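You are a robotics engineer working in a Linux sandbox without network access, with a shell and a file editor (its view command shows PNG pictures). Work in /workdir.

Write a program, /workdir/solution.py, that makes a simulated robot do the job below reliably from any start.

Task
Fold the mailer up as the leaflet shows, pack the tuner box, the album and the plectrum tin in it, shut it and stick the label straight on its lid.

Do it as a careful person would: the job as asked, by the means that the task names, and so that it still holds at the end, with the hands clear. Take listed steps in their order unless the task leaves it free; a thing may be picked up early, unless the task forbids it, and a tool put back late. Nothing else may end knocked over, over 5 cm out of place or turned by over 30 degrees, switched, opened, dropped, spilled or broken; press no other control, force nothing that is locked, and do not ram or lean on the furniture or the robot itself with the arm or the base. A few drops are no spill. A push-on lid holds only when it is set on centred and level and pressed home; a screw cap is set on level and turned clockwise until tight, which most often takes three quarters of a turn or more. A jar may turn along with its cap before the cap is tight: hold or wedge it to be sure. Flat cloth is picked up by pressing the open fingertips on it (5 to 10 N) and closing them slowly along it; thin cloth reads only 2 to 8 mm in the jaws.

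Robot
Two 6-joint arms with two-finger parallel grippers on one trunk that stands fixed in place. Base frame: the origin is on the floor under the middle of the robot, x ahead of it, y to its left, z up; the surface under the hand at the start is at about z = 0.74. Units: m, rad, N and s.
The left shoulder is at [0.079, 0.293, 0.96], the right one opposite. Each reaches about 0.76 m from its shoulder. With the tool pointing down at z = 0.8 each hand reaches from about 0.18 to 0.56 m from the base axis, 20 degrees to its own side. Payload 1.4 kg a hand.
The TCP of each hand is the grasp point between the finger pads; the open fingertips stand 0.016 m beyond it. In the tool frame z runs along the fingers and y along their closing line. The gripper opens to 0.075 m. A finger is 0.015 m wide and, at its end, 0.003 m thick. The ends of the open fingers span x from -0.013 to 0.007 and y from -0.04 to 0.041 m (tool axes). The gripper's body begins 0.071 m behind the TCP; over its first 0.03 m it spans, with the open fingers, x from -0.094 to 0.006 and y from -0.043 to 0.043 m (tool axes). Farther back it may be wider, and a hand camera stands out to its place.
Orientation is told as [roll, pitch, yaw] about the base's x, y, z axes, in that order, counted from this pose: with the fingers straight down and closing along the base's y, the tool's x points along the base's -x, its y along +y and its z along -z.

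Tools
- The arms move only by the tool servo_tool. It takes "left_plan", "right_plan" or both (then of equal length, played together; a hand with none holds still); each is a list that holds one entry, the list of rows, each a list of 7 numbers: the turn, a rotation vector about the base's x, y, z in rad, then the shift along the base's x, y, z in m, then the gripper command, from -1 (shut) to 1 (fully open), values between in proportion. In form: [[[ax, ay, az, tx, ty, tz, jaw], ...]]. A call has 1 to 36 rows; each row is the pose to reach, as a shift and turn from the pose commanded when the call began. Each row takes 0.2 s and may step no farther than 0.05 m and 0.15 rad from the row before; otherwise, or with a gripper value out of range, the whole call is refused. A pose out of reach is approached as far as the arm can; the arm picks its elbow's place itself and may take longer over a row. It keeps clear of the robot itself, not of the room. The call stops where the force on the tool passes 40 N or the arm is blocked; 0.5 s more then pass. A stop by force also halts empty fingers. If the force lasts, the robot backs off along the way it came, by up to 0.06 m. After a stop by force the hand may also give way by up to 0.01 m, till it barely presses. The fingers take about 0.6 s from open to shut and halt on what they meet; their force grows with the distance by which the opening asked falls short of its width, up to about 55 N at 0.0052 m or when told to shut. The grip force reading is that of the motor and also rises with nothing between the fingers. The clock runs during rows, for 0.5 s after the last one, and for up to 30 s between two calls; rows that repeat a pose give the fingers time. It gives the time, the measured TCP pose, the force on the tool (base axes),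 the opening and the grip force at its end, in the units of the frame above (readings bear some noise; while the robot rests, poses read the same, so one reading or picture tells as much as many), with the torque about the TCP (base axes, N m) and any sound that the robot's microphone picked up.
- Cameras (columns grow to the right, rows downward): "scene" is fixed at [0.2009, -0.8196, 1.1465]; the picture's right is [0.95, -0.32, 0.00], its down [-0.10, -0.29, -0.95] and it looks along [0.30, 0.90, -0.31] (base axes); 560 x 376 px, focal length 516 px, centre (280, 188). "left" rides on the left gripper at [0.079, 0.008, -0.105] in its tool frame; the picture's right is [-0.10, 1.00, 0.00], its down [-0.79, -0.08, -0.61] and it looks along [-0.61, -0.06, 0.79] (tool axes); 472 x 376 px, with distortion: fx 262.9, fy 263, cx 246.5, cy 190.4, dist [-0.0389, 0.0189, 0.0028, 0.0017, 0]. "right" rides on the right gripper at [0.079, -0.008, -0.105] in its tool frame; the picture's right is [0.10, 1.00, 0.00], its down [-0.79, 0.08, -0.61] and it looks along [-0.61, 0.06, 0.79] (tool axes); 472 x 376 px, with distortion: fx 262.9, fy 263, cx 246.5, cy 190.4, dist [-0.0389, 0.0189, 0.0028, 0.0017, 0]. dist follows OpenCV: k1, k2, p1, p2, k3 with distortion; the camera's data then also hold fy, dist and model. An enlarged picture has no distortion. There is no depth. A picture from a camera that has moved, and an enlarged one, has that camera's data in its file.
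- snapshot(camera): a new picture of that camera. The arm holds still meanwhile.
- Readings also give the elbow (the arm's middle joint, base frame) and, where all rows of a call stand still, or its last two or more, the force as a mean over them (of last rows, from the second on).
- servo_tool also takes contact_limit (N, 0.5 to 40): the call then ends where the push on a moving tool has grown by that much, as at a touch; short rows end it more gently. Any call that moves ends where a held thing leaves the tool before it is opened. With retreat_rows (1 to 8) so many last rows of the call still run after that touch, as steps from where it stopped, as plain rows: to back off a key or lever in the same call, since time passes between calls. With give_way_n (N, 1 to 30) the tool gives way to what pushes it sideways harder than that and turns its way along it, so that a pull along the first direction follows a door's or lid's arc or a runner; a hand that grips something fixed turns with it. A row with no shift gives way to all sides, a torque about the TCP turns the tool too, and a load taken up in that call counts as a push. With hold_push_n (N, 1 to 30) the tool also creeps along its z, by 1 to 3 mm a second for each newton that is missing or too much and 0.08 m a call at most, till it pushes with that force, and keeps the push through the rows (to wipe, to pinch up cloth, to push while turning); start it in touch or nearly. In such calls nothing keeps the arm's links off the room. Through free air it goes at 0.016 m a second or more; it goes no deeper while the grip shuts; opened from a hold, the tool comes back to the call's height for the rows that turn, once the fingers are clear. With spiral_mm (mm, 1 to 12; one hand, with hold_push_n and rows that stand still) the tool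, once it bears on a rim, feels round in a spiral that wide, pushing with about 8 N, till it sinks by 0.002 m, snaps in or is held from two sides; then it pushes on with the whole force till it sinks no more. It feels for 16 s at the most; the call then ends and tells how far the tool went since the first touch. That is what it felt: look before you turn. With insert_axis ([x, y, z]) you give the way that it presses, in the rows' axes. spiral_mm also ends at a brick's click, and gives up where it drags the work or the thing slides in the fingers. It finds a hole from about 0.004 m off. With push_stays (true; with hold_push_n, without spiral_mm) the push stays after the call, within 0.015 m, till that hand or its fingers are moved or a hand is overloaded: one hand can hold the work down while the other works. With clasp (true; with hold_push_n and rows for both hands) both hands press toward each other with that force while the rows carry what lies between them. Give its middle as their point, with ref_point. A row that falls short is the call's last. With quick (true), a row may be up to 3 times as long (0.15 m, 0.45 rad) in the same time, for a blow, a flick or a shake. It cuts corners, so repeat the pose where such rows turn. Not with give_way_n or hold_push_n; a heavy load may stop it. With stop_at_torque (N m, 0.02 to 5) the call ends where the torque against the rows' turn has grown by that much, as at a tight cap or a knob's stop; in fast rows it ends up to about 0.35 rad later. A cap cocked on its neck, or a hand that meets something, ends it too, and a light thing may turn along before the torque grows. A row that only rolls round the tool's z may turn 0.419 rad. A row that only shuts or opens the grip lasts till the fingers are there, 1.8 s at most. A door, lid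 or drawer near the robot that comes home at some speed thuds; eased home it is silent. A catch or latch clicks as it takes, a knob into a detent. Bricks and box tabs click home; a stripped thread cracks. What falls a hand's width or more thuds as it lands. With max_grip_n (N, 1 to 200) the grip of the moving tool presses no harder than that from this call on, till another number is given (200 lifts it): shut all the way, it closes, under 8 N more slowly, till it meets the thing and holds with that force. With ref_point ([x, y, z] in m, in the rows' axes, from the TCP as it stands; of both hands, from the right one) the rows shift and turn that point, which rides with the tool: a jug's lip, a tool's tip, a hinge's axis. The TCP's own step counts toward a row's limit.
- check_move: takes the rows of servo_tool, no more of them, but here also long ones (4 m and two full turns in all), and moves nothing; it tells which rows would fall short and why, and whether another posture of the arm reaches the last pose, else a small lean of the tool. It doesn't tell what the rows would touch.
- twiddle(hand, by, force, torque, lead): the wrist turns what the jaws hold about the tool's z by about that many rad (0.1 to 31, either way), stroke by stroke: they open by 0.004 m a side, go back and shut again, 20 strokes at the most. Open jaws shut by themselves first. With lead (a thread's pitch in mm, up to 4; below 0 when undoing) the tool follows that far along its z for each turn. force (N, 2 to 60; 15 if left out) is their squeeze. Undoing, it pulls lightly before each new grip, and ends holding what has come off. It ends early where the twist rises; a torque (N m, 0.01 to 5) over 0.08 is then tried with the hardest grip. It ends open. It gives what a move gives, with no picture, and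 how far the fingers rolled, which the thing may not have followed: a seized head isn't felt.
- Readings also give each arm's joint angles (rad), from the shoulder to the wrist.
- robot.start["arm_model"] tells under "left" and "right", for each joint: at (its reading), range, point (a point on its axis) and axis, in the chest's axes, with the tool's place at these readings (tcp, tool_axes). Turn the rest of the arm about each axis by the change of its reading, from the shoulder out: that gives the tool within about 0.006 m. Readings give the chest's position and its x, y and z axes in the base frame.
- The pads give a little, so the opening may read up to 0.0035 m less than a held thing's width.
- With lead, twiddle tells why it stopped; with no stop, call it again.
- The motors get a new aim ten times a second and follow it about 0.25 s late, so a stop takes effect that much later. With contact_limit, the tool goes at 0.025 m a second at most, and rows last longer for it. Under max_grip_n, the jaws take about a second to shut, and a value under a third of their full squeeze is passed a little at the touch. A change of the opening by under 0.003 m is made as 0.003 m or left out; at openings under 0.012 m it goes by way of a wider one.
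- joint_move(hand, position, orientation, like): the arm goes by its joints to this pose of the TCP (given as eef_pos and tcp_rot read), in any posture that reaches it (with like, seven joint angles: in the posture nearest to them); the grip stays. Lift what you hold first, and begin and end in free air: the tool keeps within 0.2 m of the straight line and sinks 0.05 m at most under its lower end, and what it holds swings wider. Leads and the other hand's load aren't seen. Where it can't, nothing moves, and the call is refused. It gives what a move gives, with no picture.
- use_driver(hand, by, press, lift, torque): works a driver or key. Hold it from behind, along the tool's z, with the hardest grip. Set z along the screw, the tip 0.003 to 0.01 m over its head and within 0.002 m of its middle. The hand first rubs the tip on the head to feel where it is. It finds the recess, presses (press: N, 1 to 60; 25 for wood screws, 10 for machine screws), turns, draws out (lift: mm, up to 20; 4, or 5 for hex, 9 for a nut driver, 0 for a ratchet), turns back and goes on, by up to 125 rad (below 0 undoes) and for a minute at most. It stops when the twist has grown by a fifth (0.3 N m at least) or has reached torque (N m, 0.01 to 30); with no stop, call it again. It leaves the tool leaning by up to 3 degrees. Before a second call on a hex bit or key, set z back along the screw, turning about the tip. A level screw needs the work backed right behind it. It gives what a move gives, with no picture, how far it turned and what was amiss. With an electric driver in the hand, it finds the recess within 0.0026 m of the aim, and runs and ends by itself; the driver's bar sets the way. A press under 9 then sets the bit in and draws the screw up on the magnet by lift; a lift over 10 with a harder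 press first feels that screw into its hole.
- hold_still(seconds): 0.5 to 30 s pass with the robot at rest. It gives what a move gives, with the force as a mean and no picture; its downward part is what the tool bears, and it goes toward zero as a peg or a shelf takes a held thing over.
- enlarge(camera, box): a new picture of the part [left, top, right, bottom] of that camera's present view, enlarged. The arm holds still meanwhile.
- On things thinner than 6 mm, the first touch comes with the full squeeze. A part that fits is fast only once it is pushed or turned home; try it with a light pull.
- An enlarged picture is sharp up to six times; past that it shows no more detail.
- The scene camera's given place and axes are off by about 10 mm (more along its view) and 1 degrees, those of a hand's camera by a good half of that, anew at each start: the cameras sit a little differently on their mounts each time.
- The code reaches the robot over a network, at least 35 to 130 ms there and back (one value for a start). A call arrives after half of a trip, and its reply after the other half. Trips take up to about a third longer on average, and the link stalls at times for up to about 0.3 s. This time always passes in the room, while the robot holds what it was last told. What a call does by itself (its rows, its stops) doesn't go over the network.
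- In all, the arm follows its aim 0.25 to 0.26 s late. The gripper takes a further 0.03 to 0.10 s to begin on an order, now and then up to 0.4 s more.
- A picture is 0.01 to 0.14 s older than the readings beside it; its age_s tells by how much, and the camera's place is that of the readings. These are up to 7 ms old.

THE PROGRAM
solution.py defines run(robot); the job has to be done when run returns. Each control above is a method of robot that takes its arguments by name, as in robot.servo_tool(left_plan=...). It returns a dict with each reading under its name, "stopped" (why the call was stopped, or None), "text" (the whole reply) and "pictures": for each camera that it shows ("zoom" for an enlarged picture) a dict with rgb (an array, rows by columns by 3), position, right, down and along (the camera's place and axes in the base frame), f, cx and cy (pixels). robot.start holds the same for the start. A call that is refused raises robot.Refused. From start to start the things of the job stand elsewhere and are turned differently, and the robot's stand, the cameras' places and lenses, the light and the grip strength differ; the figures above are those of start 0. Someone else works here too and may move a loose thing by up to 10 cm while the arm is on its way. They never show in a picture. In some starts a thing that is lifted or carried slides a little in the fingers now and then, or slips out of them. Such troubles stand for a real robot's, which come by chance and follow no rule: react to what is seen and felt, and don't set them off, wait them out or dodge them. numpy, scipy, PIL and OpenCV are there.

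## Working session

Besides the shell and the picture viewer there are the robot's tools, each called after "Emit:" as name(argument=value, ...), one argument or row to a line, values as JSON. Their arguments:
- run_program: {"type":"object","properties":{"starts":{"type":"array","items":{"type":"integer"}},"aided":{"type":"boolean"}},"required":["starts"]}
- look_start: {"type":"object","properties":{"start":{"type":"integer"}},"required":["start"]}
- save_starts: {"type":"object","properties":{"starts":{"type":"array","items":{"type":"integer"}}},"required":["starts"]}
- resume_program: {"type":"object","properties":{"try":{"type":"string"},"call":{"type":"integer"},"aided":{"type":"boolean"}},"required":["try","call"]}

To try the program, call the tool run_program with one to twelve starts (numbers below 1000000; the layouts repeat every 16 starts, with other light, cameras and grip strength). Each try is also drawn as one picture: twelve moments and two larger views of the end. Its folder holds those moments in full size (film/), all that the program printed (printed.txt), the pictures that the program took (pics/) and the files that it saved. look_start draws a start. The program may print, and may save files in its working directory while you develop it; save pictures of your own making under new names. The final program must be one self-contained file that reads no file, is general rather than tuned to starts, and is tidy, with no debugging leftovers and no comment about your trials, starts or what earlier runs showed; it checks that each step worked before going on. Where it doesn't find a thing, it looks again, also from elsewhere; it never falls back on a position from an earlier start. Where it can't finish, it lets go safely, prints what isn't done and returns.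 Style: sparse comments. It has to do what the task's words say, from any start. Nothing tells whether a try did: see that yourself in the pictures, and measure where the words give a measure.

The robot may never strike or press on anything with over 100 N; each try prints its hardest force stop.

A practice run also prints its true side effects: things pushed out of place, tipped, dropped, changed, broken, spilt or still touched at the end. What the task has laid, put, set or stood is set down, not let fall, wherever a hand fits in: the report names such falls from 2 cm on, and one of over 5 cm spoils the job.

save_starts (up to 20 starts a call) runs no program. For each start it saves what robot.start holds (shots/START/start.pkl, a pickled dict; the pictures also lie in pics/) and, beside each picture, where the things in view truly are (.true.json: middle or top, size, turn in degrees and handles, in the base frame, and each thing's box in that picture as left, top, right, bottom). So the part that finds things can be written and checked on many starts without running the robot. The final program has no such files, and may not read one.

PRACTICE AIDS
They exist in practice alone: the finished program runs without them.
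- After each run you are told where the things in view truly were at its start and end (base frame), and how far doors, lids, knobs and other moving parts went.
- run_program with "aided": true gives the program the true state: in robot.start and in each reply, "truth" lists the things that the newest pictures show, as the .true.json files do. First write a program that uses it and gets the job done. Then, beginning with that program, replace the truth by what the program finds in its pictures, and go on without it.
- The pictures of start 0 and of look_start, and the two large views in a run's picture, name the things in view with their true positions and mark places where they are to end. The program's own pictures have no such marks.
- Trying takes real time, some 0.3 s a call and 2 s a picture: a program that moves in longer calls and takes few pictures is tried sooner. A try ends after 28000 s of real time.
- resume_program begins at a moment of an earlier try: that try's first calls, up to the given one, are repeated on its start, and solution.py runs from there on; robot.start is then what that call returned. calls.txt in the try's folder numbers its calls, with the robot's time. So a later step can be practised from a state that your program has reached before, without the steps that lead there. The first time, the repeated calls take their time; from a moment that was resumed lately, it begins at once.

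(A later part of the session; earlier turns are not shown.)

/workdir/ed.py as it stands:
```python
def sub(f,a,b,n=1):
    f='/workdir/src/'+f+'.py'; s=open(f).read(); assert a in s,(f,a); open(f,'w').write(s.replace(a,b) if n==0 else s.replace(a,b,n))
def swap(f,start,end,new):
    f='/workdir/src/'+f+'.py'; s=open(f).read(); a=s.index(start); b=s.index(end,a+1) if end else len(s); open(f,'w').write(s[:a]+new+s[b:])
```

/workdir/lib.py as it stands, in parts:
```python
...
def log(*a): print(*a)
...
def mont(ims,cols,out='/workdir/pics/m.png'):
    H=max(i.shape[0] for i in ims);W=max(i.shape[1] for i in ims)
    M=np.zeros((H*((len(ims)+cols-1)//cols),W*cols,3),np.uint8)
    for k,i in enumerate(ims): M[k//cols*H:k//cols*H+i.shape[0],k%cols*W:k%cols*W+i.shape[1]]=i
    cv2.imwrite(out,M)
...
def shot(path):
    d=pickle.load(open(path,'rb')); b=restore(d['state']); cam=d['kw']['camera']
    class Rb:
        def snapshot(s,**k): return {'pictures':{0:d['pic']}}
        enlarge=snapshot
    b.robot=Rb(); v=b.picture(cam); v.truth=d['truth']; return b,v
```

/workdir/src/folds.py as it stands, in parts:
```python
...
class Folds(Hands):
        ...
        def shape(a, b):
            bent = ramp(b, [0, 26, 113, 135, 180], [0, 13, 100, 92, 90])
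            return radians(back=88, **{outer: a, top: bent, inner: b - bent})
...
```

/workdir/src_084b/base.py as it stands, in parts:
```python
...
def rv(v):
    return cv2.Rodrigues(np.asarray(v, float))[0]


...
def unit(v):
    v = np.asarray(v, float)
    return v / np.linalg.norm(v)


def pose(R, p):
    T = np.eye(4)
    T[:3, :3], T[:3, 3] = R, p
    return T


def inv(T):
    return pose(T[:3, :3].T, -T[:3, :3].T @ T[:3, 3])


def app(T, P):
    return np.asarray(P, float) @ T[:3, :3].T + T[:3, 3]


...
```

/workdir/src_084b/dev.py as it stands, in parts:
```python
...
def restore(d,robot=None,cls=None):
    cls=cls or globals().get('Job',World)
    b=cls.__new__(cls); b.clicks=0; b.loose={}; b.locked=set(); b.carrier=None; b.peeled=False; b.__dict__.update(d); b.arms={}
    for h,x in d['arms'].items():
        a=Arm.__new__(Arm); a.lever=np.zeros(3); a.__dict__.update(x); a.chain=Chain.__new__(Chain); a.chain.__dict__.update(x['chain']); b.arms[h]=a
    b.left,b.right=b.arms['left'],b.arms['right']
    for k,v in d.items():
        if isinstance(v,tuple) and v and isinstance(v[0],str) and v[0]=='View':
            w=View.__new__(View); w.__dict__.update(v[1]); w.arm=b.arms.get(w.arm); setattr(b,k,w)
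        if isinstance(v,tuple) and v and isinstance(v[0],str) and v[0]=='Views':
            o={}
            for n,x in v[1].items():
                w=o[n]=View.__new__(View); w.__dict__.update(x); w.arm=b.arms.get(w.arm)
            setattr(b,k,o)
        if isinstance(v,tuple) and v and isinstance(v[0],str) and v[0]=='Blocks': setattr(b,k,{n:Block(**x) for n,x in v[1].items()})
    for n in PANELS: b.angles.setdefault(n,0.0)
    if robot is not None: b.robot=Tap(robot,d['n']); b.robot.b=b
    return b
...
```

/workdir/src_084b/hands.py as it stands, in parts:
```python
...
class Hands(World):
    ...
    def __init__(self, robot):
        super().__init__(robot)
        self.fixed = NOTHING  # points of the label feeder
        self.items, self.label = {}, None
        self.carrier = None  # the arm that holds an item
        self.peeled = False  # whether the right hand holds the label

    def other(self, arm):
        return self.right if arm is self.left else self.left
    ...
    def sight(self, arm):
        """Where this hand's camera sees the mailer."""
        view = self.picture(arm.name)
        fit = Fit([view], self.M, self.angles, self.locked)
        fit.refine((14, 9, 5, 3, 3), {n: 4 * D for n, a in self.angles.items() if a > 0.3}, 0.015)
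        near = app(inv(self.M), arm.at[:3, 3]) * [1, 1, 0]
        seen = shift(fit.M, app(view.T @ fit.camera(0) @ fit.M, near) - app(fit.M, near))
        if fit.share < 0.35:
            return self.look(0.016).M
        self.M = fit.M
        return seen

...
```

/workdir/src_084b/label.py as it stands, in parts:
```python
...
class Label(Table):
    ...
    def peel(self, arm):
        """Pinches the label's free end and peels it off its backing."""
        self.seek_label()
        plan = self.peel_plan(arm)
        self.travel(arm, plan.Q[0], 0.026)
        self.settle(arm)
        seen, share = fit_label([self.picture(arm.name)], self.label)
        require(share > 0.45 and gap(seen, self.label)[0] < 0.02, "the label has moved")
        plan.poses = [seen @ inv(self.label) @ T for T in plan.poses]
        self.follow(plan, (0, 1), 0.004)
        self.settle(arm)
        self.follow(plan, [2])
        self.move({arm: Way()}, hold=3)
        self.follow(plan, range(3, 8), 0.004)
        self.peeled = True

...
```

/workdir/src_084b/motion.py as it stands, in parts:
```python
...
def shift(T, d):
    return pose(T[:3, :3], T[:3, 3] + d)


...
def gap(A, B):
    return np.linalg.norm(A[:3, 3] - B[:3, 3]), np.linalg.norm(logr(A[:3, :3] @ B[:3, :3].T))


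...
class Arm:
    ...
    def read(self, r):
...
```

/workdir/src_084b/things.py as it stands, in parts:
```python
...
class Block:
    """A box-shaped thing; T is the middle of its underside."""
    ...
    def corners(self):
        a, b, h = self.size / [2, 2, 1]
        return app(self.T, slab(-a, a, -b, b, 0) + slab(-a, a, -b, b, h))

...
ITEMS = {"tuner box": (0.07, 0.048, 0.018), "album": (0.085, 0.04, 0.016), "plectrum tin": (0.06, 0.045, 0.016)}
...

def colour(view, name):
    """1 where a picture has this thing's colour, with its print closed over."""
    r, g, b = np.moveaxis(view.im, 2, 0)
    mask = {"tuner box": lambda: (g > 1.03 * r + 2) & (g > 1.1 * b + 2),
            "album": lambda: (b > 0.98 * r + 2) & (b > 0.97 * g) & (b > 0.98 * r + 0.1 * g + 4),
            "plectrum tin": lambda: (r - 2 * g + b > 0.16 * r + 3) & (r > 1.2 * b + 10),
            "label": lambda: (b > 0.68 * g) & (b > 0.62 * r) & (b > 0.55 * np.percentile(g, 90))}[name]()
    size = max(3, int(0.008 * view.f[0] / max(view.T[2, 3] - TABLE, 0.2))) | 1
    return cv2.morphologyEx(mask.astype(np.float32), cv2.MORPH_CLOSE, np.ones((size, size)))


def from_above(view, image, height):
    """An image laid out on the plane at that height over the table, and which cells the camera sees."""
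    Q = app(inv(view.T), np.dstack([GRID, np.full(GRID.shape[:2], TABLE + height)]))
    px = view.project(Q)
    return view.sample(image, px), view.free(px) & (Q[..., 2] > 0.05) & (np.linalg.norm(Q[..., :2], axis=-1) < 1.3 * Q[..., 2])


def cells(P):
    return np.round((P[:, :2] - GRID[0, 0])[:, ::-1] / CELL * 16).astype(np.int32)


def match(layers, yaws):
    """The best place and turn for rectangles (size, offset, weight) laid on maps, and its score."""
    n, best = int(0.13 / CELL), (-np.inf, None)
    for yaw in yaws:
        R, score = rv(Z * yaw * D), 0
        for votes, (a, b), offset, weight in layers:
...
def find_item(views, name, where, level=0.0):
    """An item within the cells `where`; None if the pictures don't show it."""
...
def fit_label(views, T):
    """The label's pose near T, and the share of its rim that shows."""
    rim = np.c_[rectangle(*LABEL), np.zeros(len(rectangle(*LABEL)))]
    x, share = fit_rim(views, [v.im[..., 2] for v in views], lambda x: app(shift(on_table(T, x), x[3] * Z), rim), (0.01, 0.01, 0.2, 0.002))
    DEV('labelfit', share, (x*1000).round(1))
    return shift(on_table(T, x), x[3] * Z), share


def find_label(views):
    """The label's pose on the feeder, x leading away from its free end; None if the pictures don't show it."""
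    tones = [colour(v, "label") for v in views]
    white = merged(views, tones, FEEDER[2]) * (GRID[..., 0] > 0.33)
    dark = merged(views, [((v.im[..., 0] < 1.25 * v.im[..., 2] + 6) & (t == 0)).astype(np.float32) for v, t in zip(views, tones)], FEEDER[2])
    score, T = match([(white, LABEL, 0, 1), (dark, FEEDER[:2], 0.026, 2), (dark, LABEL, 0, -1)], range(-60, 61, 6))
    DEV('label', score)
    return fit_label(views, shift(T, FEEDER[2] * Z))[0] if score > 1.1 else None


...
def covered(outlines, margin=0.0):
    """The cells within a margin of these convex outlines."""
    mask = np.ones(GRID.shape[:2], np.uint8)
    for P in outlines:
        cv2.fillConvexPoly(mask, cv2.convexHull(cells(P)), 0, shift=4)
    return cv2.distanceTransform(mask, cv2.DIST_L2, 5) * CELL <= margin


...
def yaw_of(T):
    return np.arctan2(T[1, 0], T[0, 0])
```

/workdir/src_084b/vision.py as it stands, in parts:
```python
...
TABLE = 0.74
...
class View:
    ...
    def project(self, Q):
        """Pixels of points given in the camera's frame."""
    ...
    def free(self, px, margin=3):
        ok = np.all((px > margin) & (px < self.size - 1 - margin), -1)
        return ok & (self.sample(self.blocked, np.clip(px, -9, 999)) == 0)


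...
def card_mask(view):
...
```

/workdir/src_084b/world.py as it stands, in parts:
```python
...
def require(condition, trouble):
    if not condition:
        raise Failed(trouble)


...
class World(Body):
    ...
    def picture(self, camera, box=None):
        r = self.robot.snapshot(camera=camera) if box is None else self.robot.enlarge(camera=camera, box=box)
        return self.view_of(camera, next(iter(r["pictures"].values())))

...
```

View /workdir/runs/090_start59/film.png

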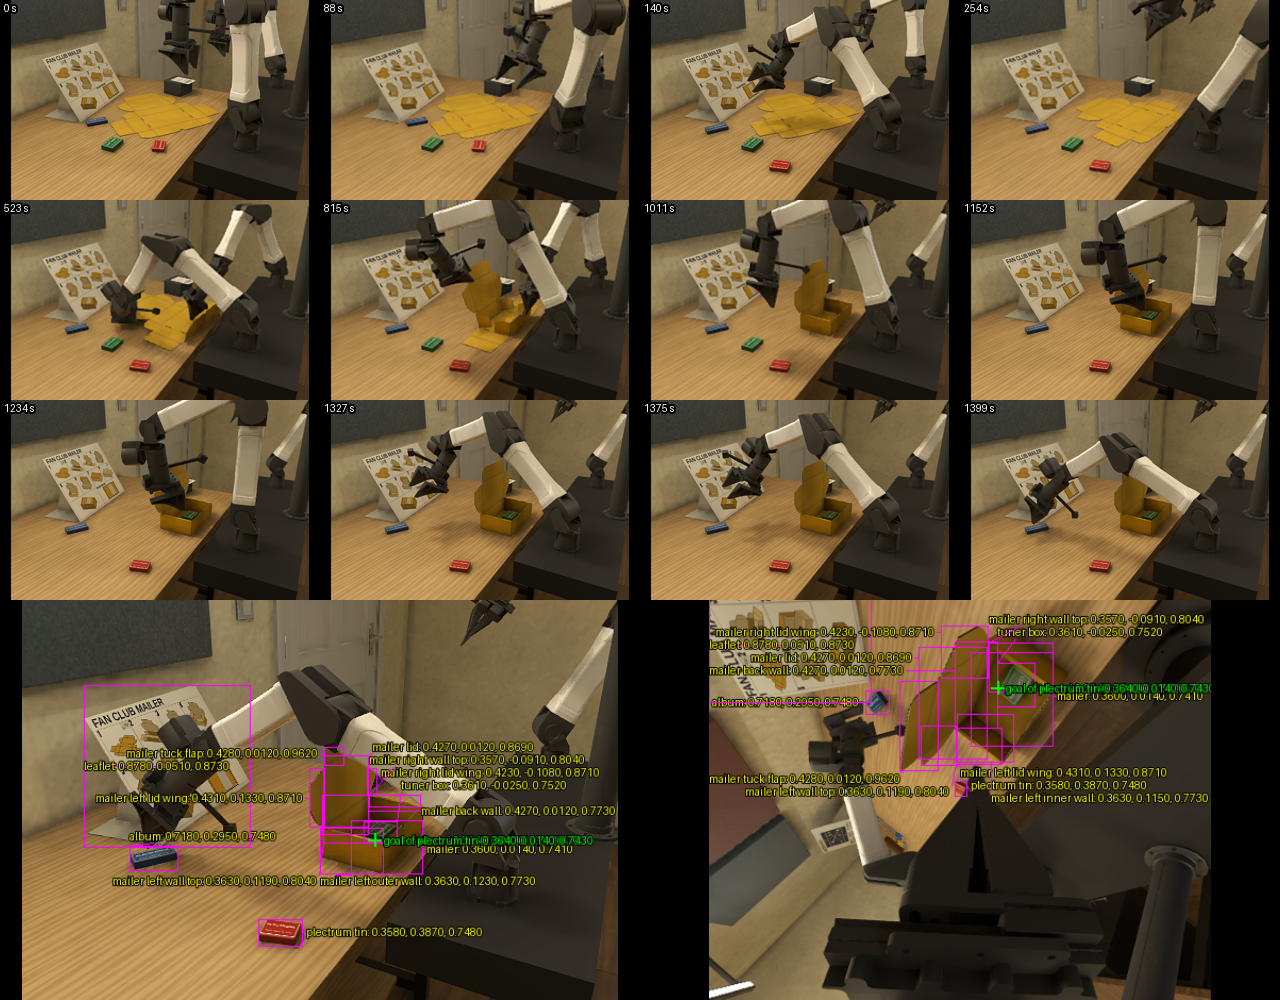

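```bash
cd /workdir && grep -E "^(73[7-9]|74[0-9]|77[3-9]|78[0-3]) r" runs/090_start55/trace.txt | sed 's/{.*//; s/push.*F/F/; s/  */ /g'; for s in 48 50 51 52 53 56 57 58 60 61; do n=$(grep "== 18" runs/090_start$s/log.txt | sed 's/.*call \([0-9]*\).*/\1/'); echo $s; awk -v n=$n '$1>n+2 && $1<n+16 && $2=="r"' runs/090_start$s/trace.txt | sed 's/{.*//; s/push.*F.*w/w/; s/  */ /g' | grep -B1 -A1 -m1 "w 0.0 \|w 0.000" ; done
```

```text
737 r goal [ 5.4 -473. 85.9] at [ -2.8 -467.9 73.9] cmd [ 16.9 -460.8 90.2] F [ 0. -0.5 0.8] w 0.026 q [ -40.6 2. 169. -31.8 57.6 -113.6] 
738 r goal [ 5.4 -473. 85.9] at [ 8.3 -474.3 89.5] cmd [ 37.6 -469.6 122. ] F [ 1.4 0.3 -1.1] w 0.026 q [ -40.4 1. 168.5 -34. 57.5 -115. ] 
739 r goal [ 5.4 -473. 85.9] at [ 9.4 -475.7 91.8] cmd [ 28.3 -464. 107.1] F [ 0.8 0. -1.4] w 0.026 q [ -40.5 0.4 168.1 -33.3 57.4 -114.5] 
740 r goal [ 5.4 -473. 85.9] at [ 3.9 -472.7 82.8] cmd [ 9.9 -458.9 79.4] F [-0.2 -0. 0.5] w 0.026 q [ -40.9 1.4 168.3 -32.3 57. -114.7] 
742 r goal [ 41. -472.1 79.4] at [ 38.2 -469.9 75. ] cmd [ 64.1 -466.2 90.3] F [-1. 0.6 2.4] w 0.026 q [ -36.8 11. 162.9 -37.8 57.2 -113.8] 
743 r goal [ 41. -472.1 79.4] at [ 44.4 -476.2 84.8] cmd [ 70.5 -476.1 112.6] F [ 1.2 0.4 -1.7] w 0.026 q [ -37.3 10.1 162. -37.7 56.9 -114.7] 
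744 r goal [ 41. -472.1 79.4] at [ 38.9 -473.8 78. ] cmd [ 53.7 -459.6 83.8] F [0.5 0.5 0.9] w 0.026 q [ -37.4 10.7 162.6 -37.5 57. -115.4] 
745 r goal [ 41. -472.1 79.4] at [ 41. -473.3 79.6] cmd [ 69.2 -466.5 107.8] F [ 0.4 -0.5 -1.4] w 0.026 q [ -37.1 10.7 162.5 -37.9 57. -115.2] 
746 r goal [ 41. -472.1 79.3] at [ 46.4 -477.4 89.9] cmd [ 68.1 -469.9 108. ] F [ 0.3 -1. -0.4] w 0.0 q [ -37.2 9.6 162.2 -38.7 56.9 -114.9] 
747 r goal [ 41. -472.1 79.3] at [ 46.6 -477.4 90.1] cmd [ 68.1 -469.9 108. ] F [-1.1 0. -1. ] w 0.0 q [ -37.2 9.6 162.2 -38.6 56.9 -114.9] 
749 r goal [ 75.8 -470.6 239.3] at [ 76. -470.1 241.2] cmd [ 90. -459.5 270.8] F [ 0.2 -0.4 -1.2] w 0.0 q [ -28.3 -19.9 141.6 6.2 67.7 -106.4] 
773 r goal [ 11.4 -474.6 85.8] at [ 2.7 -471.8 76.3] cmd [ 21.1 -467.3 87.6] F [ 0.6 -0.5 1.1] w 0.0257 q [ -40.6 2.8 167.9 -32. 57.4 -113.9] 
774 r goal [ 11.4 -474.6 85.8] at [ 12.2 -475.2 89.4] cmd [ 42.8 -477.6 121.3] F [ 0.7 -0.7 -1.3] w 0.0257 q [ -39.9 2. 167.9 -34.8 57.6 -114.6] 
775 r goal [ 11.4 -474.6 85.8] at [ 11.4 -475.1 85.6] cmd [ 29.9 -469.5 91.2] F [-1.4 0.2 0.4] w 0.0257 q [ -39.9 2.6 167.5 -34.1 57.9 -114.5] 
777 r goal [ 48.6 -471.4 78.8] at [ 47.1 -471.8 74.2] cmd [ 70.9 -467.7 88.8] F [-2.8 -0.2 1.6] w 0.0257 q [ -35.8 12.5 161. -37.9 58.1 -113.2] 
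778 r goal [ 48.6 -471.4 78.8] at [ 47.4 -472.7 77.6] cmd [ 67.1 -462.7 102.6] F [ 1. -0.4 -1.6] w 0.0257 q [ -36. 12.1 161.4 -38.4 57.8 -114.1] 
779 r goal [ 48.6 -471.4 78.8] at [ 48.8 -471.7 79.7] cmd [ 69. -457. 102.9] F [ 1.2 -0.7 -2. ] w 0.0257 q [ -35.9 11.9 161.4 -38.7 57.5 -114.5] 
780 r goal [ 48.6 -471.4 78.8] at [ 57.2 -471.3 97.7] cmd [ 67.7 -457.2 101.1] F [-0.4 -0.4 0.1] w 0.0001 q [ -35.8 10.3 161.9 -41.6 56.1 -114.6] 
781 r goal [ 48.6 -471.4 78.8] at [ 57.2 -471.3 97.7] cmd [ 67.7 -457.2 101.1] F [ 0.3 -0.7 0.6] w 0.0001 q [ -35.8 10.3 161.9 -41.6 56.1 -114.6] 
783 r goal [ 83.5 -469.6 238.7] at [ 82.9 -469.7 239.7] cmd [ 97.8 -458.2 270.3] F [ 0.2 0. -2.7] w 0.0001 q [ -27.9 -18. 140.6 5.6 67.6 -106.5] 
48
701 r goal [ 112.3 -291.7 78.8] at [ 112.5 -291. 78.5] cmd [ 121.1 -286.8 91.5] w 0.0262 q [ 19.4 23.5 146.7 -39.8 117.9 -68.4] 
702 r goal [ 112.3 -291.7 78.8] at [ 116.4 -292.1 90. ] cmd [ 119.2 -287.6 88. ] w 0.0 q [ 19.4 22.4 147.1 -41.7 118.8 -68.4] 
703 r goal [ 112.3 -291.7 78.8] at [ 116.2 -292. 89.9] cmd [ 119.2 -287.6 88. ] w 0.0 q [ 19.4 22.3 147. -41.4 118.7 -68.3] 
50
51
697 r goal [ 82.8 -256.5 78. ] at [ 83.7 -255.8 79.2] cmd [ 90. -255.1 91.9] w 0.0259 q [ 28.6 19.3 154.1 -41.1 121.8 -65.1] 
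698 r goal [ 82.8 -256.5 78. ] at [ 84.9 -257.6 91.8] cmd [ 93.9 -248.2 93.9] w 0.0002 q [ 29. 17.4 154.6 -41.6 123.8 -65.5] 
52
1071 r goal [ 156.5 -236.5 79.2] at [ 157.2 -235.6 78.9] cmd [ 184.6 -223.1 115. ] w 0.0259 q [ 20.9 28.8 137. -38.3 108.9 -76.5] 
1072 r goal [ 156.5 -236.5 79.2] at [ 166.2 -234.6 99.7] cmd [ 183.8 -222.2 116.8] w 0.0003 q [ 21.2 27. 136.1 -38.6 110.6 -76.8] 
1073 r goal [ 156.5 -236.5 79.2] at [ 166.2 -234.6 99.7] cmd [ 183.8 -222.2 116.8] w 0.0003 q [ 21.2 27. 136.1 -38.5 110.6 -76.8] 
53
56
696 r goal [ 131.7 -336.5 79.3] at [ 131.4 -337.2 79.1] cmd [ 127.4 -334.2 87.9] w 0.0265 q [ 4.6 24. 147.9 -46.4 96.9 -85.4] 
697 r goal [ 131.7 -336.5 79.3] at [ 130.6 -337.9 79.1] cmd [ 125.6 -334.1 84.5] w 0.0 q [ 4.5 23.9 148.1 -46.4 97.1 -85.4] 
698 r goal [ 131.7 -336.5 79.3] at [ 130.6 -337.8 79.1] cmd [ 125.6 -334.1 84.5] w 0.0 q [ 4.6 23.9 148.1 -46.4 97.1 -85.5] 
57
667 r goal [ 145.1 -253.1 77.1] at [ 144.6 -252.4 78.5] cmd [ 147.1 -246.7 94.8] w 0.026 q [ 15.6 24.1 148.8 -47.5 98.5 -84.6] 
668 r goal [ 145.1 -253.1 77.1] at [ 147.9 -251.8 93.1] cmd [ 144.7 -246.4 88.7] w 0.0 q [ 15.7 22.1 149.2 -48.1 99.1 -84.9] 
669 r goal [ 145.1 -253.1 77.1] at [ 147.4 -252. 91.8] cmd [ 144.7 -246.4 88.7] w 0.0 q [ 15.7 22.2 149.2 -47.9 99.2 -84.8] 
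58
60
808 r goal [ 113.9 -334.4 78.2] at [ 115.3 -334.3 79.8] cmd [ 123.3 -336.8 77.5] w 0.0261 q [ 9.2 20.7 154.5 -48.4 107.1 -78.5] 
809 r goal [ 113.9 -334.4 78.2] at [ 120.1 -336. 90.6] cmd [ 122.4 -332.9 76.8] w 0.0 q [ 9.4 20.1 154.5 -50.2 108.4 -79. ] 
61
693 r goal [ 114.7 -436.6 73.6] at [ 114.1 -437.7 73.9] cmd [ 129.3 -435.1 87.3] w 0.0257 q [ -29.7 18.6 156.4 -42.8 60.6 -112.4] 
694 r goal [ 114.7 -436.6 73.6] at [ 121.9 -441.9 89.5] cmd [ 129.3 -439.9 86.5] w 0.0 q [ -30.1 17.3 156.2 -44.2 59.9 -112.7] 
```

```bash
cd /workdir && ls runs/090_start59/shot00[3-9]* runs/090_start59/shot01[0-2]* | tr '\n' ' ' | sed 's/runs.090_start59.//g'; cat > /tmp/alb.py <<'E'
exec(open('lib.py').read())
ims=[]
for f in sorted(glob.glob('runs/090_start59/shot*.pkl')):
    n=int(f[-8:-4])
    if 52<n<110:
        b,v=shot(f)
        if v.arm is not b.left: continue
        im=v.rgb[:,:,::-1].copy()
        m=colour(v,'album')>0.5
        im[m^(cv2.erode(m.astype(np.uint8),np.ones((3,3)))>0)]=(0,0,255)
        cv2.putText(im,'%d %s'%(n,[(t['centre'][:2],t['yaw']) for t in v.truth if t['name']=='album']),(3,14),0,0.5,(255,255,255))
        ims.append(im)
print(len(ims));mont(ims[:12],4)
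E
python3 /tmp/alb.py
```

```text
shot0030.pkl shot0033.pkl shot0036.pkl shot0039.pkl shot0042.pkl shot0043.pkl shot0047.pkl shot0066.pkl shot0068.pkl shot0070.pkl shot0071.pkl shot0075.pkl shot0079.pkl shot0082.pkl shot0086.pkl shot0088.pkl shot0089.pkl shot0092.pkl shot0093.pkl shot0105.pkl shot0106.pkl shot0107.pkl shot0128.pkl shot0129.pkl 10
```

View /workdir/pics/m.png

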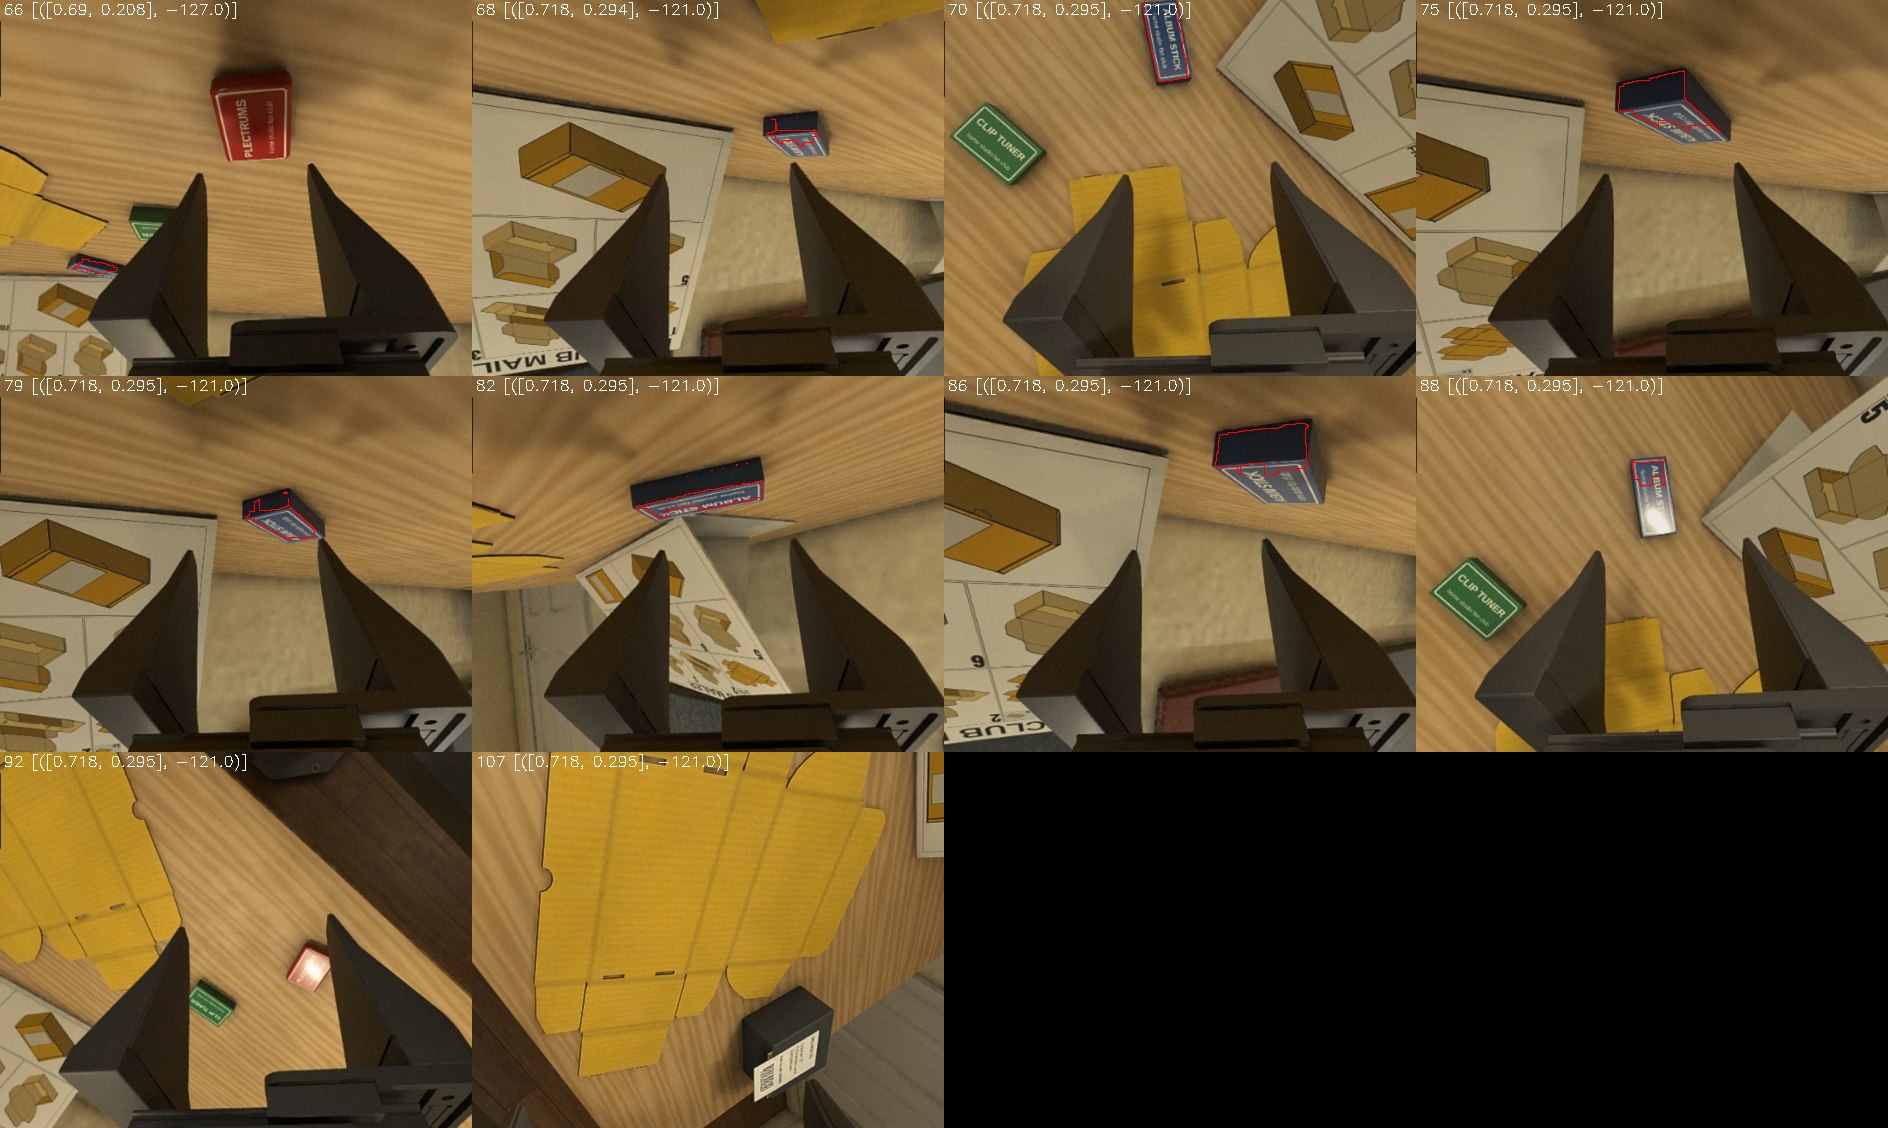

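```bash
cd /workdir && python3 - <<'E'
from ed import *
sub('label','''        seen, share = fit_label([self.picture(arm.name)], self.label)
        require(share > 0.45 and gap(seen, self.label)[0] < 0.02, "the label has moved")
''','''        view = self.picture(arm.name)
        seen, share = fit_label([view], self.label)
        require(share > 0.45 and gap(seen, self.label)[0] < 0.02, "the label has moved")
        # This slanting view tells the label's direction well, but not its distance.
        ray = unit((self.label - view.T)[:3, 3])
        seen = shift(seen, ray * (ray @ (self.label - seen)[:3, 3] + 0.002 * self.pinches))
        self.pinches += 1
''')
sub('hands','''        self.peeled = False  # whether the right hand holds the label
''','''        self.peeled = False  # whether the right hand holds the label
        self.pinches = 0  # how often it has reached for it
''')
sub('dev','b.peeled=False;','b.peeled=False; b.pinches=0;')
E
cat > /tmp/col.py <<'E'
exec(open('lib.py').read())
out=[]
for f in sorted(glob.glob('runs/0(88|89|90)*'.replace('0(88|89|90)*','0[89][08976]_start*')+'/shot*.pkl')):
    d=pickle.load(open(f,'rb'))
    if d['kw']['camera']=='scene' or 'box' in d['kw'] or not d['state'] or 'G' not in d['state'] or not d['truth']: continue
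    st=d['state']
    if st.get('k') not in (1,2,10,11,12): continue
    b,v=shot(f)
    for t in v.truth:
        if t['name'] in ITEMS and t.get('tilt',0) in (0,180):
            T=b.G@pose(rv(Z*t['yaw']*D),[*t['centre'][:2],t['centre'][2]-ITEMS[t['name']][2]/2])
            Q=app(inv(v.T),Block(T,ITEMS[t['name']]).corners()); px=v.project(Q)
            if Q[:,2].min()<0.05 or Q[:,2].mean()>0.45 or v.free(px).mean()<0.9 or (np.linalg.norm(Q[:,:2],axis=1)>1.3*Q[:,2]).any(): continue
            out.append((f,t['name'],T,t['size']))
pickle.dump(out,open('/tmp/items.pkl','wb')); print(len(out)); import collections; print(collections.Counter((o[1],tuple(o[3])) for o in out), len({o[0][:17] for o in out}))
E
time python3 /tmp/col.py; sed -n 140,330p src/vision.py | grep -n "def card_mask" -A14;  grep -n "def find_steps" -A28 src/*.py
```

```text
81:def card_mask(view):
82-    r, g, b = np.moveaxis(view.im, 2, 0)
83-    warm = (r > 60) & (r > 0.9 * g) & (g > 0.55 * r) & (b < 0.8 * g) & (view.blocked == 0)
84-    if warm.sum() < 500:
85-        return warm, warm
86-    ratio = np.clip(b / (g + 1), 0, 1)
87-    cut = cv2.threshold((ratio[warm] * 255).astype(np.uint8), 0, 1, cv2.THRESH_OTSU)[0] / 255
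88-    card = warm & (ratio < np.clip(cut, 0.3, 0.52))
89-    return card, warm & ~card
90-
91-
92-def find_blank(view, step=0.004):
93-    """Coarse pose of the flat blank on the table, by matching its shape against the yellow."""
94-    x, y = np.meshgrid(np.arange(-0.1, 1.05, step), np.arange(-0.7, 0.6, step), indexing="ij")
95-    Q = app(inv(view.T), np.stack([x, y, 0 * x + TABLE + THICK], -1))
src/vision.py:180:def find_steps(view, px, normal, reach, tone=None):
src/vision.py-181-    """Along each normal, the nearest clear step from card (or what is bright in tone) to something else."""
src/vision.py-182-    if not len(px):
src/vision.py-183-        return px, np.zeros(0, bool)
src/vision.py-184-    s = np.arange(-reach - 2, reach + 2.01, 0.5)
src/vision.py-185-    line = px[:, None] + s[None, :, None] * normal[:, None]
src/vision.py-186-    y = view.sample(view.yellow if tone is None else tone, line)
src/vision.py-187-    drop = (y[:, :-4] - y[:, 4:]) / (np.maximum(y[:, :-4], 0) + 25) * (y[:, :-4] > 12)
src/vision.py-188-    slope = (y[:, :-4] - y[:, 4:]) * (drop > 0.2) * view.free(line[:, 2:-2], 1)
src/vision.py-189-    s = s[2:-2]
src/vision.py-190-    k = np.clip(np.argmax(slope * np.exp(-0.5 * (s / (0.6 * reach)) ** 2), 1), 1, len(s) - 2)
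src/vision.py-191-    i = np.arange(len(px))
src/vision.py-192-    for _ in range(3):
src/vision.py-193-        k = np.clip(k + (slope[i, k + 1] > slope[i, k]) - (slope[i, k - 1] > slope[i, k]), 1, len(s) - 2)
src/vision.py-194-    a, b, c = slope[i, k - 1], slope[i, k], slope[i, k + 1]
src/vision.py-195-    sub = np.clip(0.25 * (c - a) / np.maximum(2 * b - a - c, 1e-6), -0.5, 0.5)
src/vision.py-196-    return px + (s[k] + sub)[:, None] * normal, b > 0
src/vision.py-197-
src/vision.py-198-
src/vision.py-199-def nudge(T, x):
src/vision.py-200-    return T @ pose(rv(x[3:6]), x[:3])
src/vision.py-201-
src/vision.py-202-
src/vision.py-203-def fit_view(view, C0, angles, reaches=(24, 14, 8, 5, 3), sigma=(0.02, 0.08)):
src/vision.py-204-    """The mailer's pose in one camera's frame, its covariance and the share of edges found."""
src/vision.py-205-    x, scale = np.zeros(6), np.repeat(sigma, 3)
src/vision.py-206-    for reach in reaches:
src/vision.py-207-        panel, at, px, normal = visible_edges(view, frames(nudge(C0, x), angles))
src/vision.py-208-        if len(px) < 30:Traceback (most recent call last):
  File "/tmp/col.py", line 4, in <module>
    d=pickle.load(open(f,'rb'))
EOFError: Ran out of input

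real	0m0.552s
user	0m0.682s
sys	0m0.055s
```

```bash
cd /workdir && sed -i "s/    d=pickle.load(open(f,'rb'))/    try: d=pickle.load(open(f,'rb'))\n    except Exception: continue/" /tmp/col.py && time python3 /tmp/col.py; du -sh runs; df -h /workdir | tail -1
```

```text
254
Counter({('album', (0.085, 0.04, 0.016)): 113, ('tuner box', (0.07, 0.048, 0.018)): 85, ('plectrum tin', (0.06, 0.045, 0.016)): 56}) 13
6.3G	runs
/dev/vda        252G  7.8G   74G  10% /
real	0m3.492s
user	0m2.340s
sys	0m0.707s
```

```bash
cd /workdir && for r in runs/08[3-9]_* runs/090_*; do echo -n "$(basename $r):$(ls $r/shot*.pkl 2>/dev/null | wc -l) "; done; echo; ls shots | wc -l; cat > /tmp/col2.py <<'E'
exec(open('lib.py').read())
S=pickle.load(open('/tmp/items.pkl','rb')); H={n:np.zeros((300,300)) for n in (*ITEMS,'ring')}; crops={n:[] for n in ITEMS}; tab={}
for f,n,T,_ in S:
    b,v=shot(f); px=v.project(app(inv(v.T),Block(T,ITEMS[n]).corners()))
    m=np.zeros(v.im.shape[:2],np.uint8); cv2.fillConvexPoly(m,cv2.convexHull(px.astype(np.int32)),1)
    k=max(3,int(np.sqrt(m.sum())/4))|1
    inner=cv2.erode(m,np.ones((k,k)))>0; ring=(cv2.dilate(m,np.ones((3*k,3*k)))>0)&~(cv2.dilate(m,np.ones((2*k,2*k)))>0)&(v.blocked==0)
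    card,table=card_mask(v); L=np.log(v.im+4); C=np.dstack([L[...,0]-L[...,1],L[...,2]-L[...,1]])
    ref=np.median(C[table],0); tab.setdefault(f[:16],[]).append(ref); C=C-ref
    for key,sel in ((n,inner),('ring',ring)):
        if sel.sum(): h=np.histogram2d(*C[sel].T,bins=300,range=[(-1.5,1.5),(-1.5,1.5)])[0]; H[key]+=h/h.sum()
    x,y,w,h=cv2.boundingRect(m); s=int(max(w,h)*0.8); cx,cy=x+w//2,y+h//2
    crops[n].append(cv2.resize(cv2.getRectSubPix(v.rgb[:,:,::-1].copy(),(2*s,2*s),(cx,cy)),(100,100)))
for k,x in tab.items(): print(k,np.median(x,0),np.std(x,0))
im=np.zeros((300,300,3))
for n,c in zip(H,((0,255,0),(255,100,0),(0,0,255),(120,120,120))): im+=np.clip(np.log10(H[n]/H[n].sum()+1e-9)+5,0,3)[...,None]/3*c
im=cv2.resize(np.clip(im,0,255).astype(np.uint8).transpose(1,0,2)[::-1],(900,900),interpolation=0)
for t in range(0,900,75): im[t,::6]=200; im[::6,t]=200
allc=[c for n in crops for c in crops[n][::max(1,len(crops[n])//27)][:27]]
mont(allc,9,'/tmp/c.png'); mont([im,cv2.imread('/tmp/c.png')],2)
E
python3 /tmp/col2.py
```

```text
083_start17:110 083_start20:187 083_start22:132 083_start23:116 083_start24:105 083_start25:127 083_start26:105 083_start29:120 084_start33:152 084_start36:185 084_start38:138 084_start39:97 084_start41:157 084_start42:113 084_start46:179 084_start47:179 085_start39:13 086_start39:11 087_start39:3 088_start39:13 089_start39:13 090_start48:146 090_start50:168 090_start51:153 090_start52:236 090_start53:161 090_start55:173 090_start56:164 090_start57:156 090_start58:141 090_start59:163 090_start60:174 090_start61:143 
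16
runs/080_start3/ [ 0.2  -0.41] [0. 0.]
runs/090_start48 [ 0.26 -0.42] [0.02 0.02]
runs/090_start50 [ 0.26 -0.48] [0.02 0.03]
runs/090_start51 [ 0.17 -0.43] [0.01 0.03]
runs/090_start52 [ 0.22 -0.44] [0.02 0.04]
runs/090_start53 [ 0.15 -0.39] [0.01 0.03]
runs/090_start55 [ 0.28 -0.51] [0.02 0.03]
runs/090_start56 [ 0.22 -0.47] [0.01 0.02]
runs/090_start57 [ 0.24 -0.46] [0.03 0.04]
runs/090_start58 [ 0.23 -0.49] [0.01 0.01]
runs/090_start59 [ 0.24 -0.51] [0.02 0.03]
runs/090_start60 [ 0.27 -0.47] [0.01 0.02]
runs/090_start61 [ 0.22 -0.4 ] [0.01 0.02]
```

View /workdir/pics/m.png

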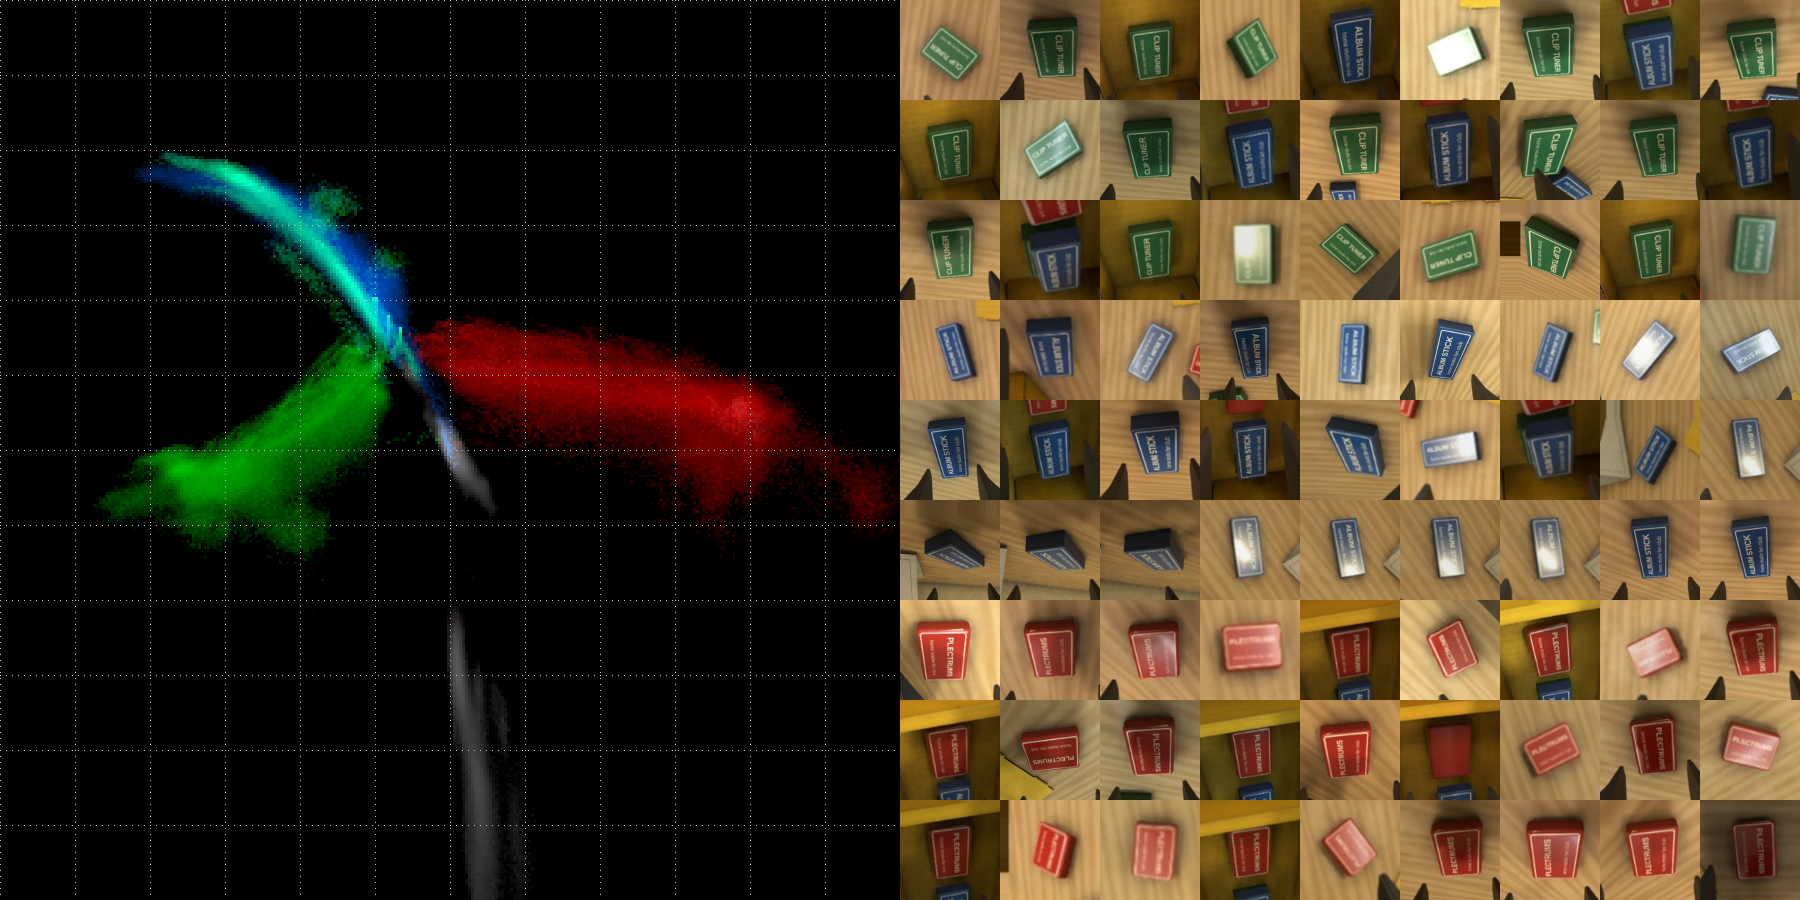

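```bash
cd /workdir && sed -i "s/0\[89\]\[08976\]_start/0[789][0-9]_start/" /tmp/col.py && python3 /tmp/col.py && cp src/things.py /tmp/things_old.py && python3 - <<'E'
from ed import *
swap('things','def colour(view, name):','def from_above(','''def colour(view, name):
    """1 where a picture has this item's colour, or the white of its print and of glare on it."""
    r, g, b = np.moveaxis(np.log(view.im + 4), 2, 0)
    table = card_mask(view)[1]
    red = r - g - np.clip(np.median(np.r_[(r - g)[table], 0.22]), 0.12, 0.3)
    blue = b - g - np.clip(np.median(np.r_[(b - g)[table], -0.45]), -0.55, -0.36)
    hues = {"tuner box": (red + 0.5 * blue < -0.15) & (blue + 0.5 * red < 0.24) & (red < -0.2),
            "album": (blue > 0.47) & (red < -0.12) & (blue + 0.5 * red > 0.27),
            "plectrum tin": (red + 0.6 * blue > 0.2) & (blue > -0.15 - 0.15 * red)}
    own = hues.pop(name) & (view.blocked == 0)
    scale = view.f[0] / max(view.T[2, 3] - TABLE, 0.2)
    size = max(3, int(0.008 * scale)) | 1
    pale = (blue > 0.2) & ~np.any(list(hues.values()), 0) & (view.blocked == 0)
    _, blobs = cv2.connectedComponents((own | pale).astype(np.uint8), connectivity=4)
    area, tinted = np.bincount(blobs.ravel()), np.bincount(blobs.ravel(), own.ravel())
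    whole = (tinted > 0.4 * area) | (tinted > 0.03 * area) & (area < 0.006 * scale ** 2)
    return cv2.morphologyEx((own | whole[blobs]).astype(np.float32), cv2.MORPH_CLOSE, np.ones((size, size)))


def paper(view):
    r, g, b = np.moveaxis(view.im, 2, 0)
    size = max(3, int(0.008 * view.f[0] / max(view.T[2, 3] - TABLE, 0.2))) | 1
    white = (b > 0.68 * g) & (b > 0.62 * r) & (b > 0.55 * np.percentile(g, 90))
    return cv2.morphologyEx(white.astype(np.float32), cv2.MORPH_CLOSE, np.ones((size, size)))


''')
sub('things','colour(v, "label")','paper(v)')
E
grep -n "colour(" src/*.py; cat > /tmp/col3.py <<'E'
exec(open('lib.py').read())
S=pickle.load(open('/tmp/items.pkl','rb'))
if sys.argv[1]=='old': exec(open('/tmp/things_old.py').read())
sc=[]
def DEV(*a): sc[:]=a[2:]
res=[]
for f,n,T,_ in S:
    b,v=shot(f)
    if n=='tuner box' and b.k>10 and np.linalg.norm(T[:2,3]-b.M[:2,3])<0.1: continue
    if n!='album' and np.random.RandomState(len(res)).rand()<0.0: continue
    it=find_item([v],n,covered([Block(T,ITEMS[n]).corners()],0.04),T[2,3]-TABLE)
    e=(99,99,99) if it is None else (*(inv(T)@it.T)[:2,3]*1000,((yaw_of(it.T)-yaw_of(T))/D+90)%180-90)
    res.append((f,n,T,*sc,*e))
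pickle.dump(res,open('/tmp/res_%s.pkl'%sys.argv[1],'wb'))
for n in ITEMS:
    A=np.array([r[3:] for r in res if r[1]==n]); ok=A[:,2]<98
    print(n,len(A),'none',(~ok).sum(),'score pct',np.percentile(A[:,0],[2,10,50]),'share',np.median(A[:,1]),'err pct',np.percentile(np.abs(A[ok,2:]),[50,90,99],axis=0).T.ravel(),'bad',((np.abs(A[ok,2:4]).max(1)>8)|(np.abs(A[ok,4])>10)).sum())
E
export OMP_NUM_THREADS=1; (time python3 /tmp/col3.py old > /tmp/o_old) & (time python3 /tmp/col3.py new > /tmp/o_new); wait; cat /tmp/o_old /tmp/o_new
```

```text
606
Counter({('album', (0.085, 0.04, 0.016)): 231, ('tuner box', (0.07, 0.048, 0.018)): 216, ('plectrum tin', (0.06, 0.045, 0.016)): 159}) 39
src/things.py:80:def colour(view, name):
src/things.py:145:    tones = [colour(v, name) for v in views]
tuner box 167 none 5 score pct [0.42 0.89 1.03] share 0.5555555555555556 err pct [ 2.76  6.51  9.1   1.66  5.05  9.48  0.41  1.32 44.45] bad 12
album 231 none 31 score pct [0.12 0.32 1.01] share 0.40816326530612246 err pct [ 2.75 12.86 27.39  2.48  8.78 19.55  0.8   8.51 20.14] bad 49
plectrum tin 159 none 6 score pct [0.04 1.02 1.11] share 0.5581395348837209 err pct [ 2.23  6.83 10.84  2.51  5.43  8.94  0.41  1.52  7.95] bad 12
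tuner box 167 none 0 score pct [0.91 0.99 1.07] share 0.6947368421052632 err pct [ 3.02  6.71  9.61  1.85  5.53  9.78  0.37  1.01 31.53] bad 14
album 231 none 0 score pct [0.8  0.9  1.04] share 0.83 err pct [ 2.77  7.07 11.06  2.28  6.81 11.86  0.4   0.95  2.06] bad 28
plectrum tin 159 none 6 score pct [0.07 1.02 1.13] share 0.6046511627906976 err pct [ 2.51  7.27 12.65  2.63  5.46  9.73  0.47  1.24  8.04] bad 12
real	2m5.380s
user	2m2.416s
sys	0m1.563s

real	2m6.323s
user	2m3.682s
sys	0m1.543s
```

```bash
cd /workdir && cat > /tmp/col4.py <<'E'
exec(open('lib.py').read())
R=pickle.load(open('/tmp/res_new.pkl','rb')); ims=[]
bad=[r for r in R if abs(r[7])>4 or r[3]<0.8 or max(abs(r[5]),abs(r[6]))>11]
for f,n,T,score,share,*e in bad[:28]:
    b,v=shot(f); im=v.rgb[:,:,::-1].copy(); m=colour(v,n)>0.5
    im[m^(cv2.erode(m.astype(np.uint8),np.ones((3,3)))>0)]=(255,0,255)
    for p in v.project(app(inv(v.T),Block(T,ITEMS[n]).corners())): cv2.circle(im,tuple(p.astype(int).tolist()),2,(255,255,0),-1)
    cv2.putText(im,'%s %s %.2f %s'%(f[5:],n[:5],score,np.round(e)),(3,14),0,0.42,(255,255,255)); ims.append(cv2.resize(im,None,fx=0.8,fy=0.8))
print(len(bad)); mont(ims,5)
E
python3 /tmp/col4.py
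```

```text
25
```

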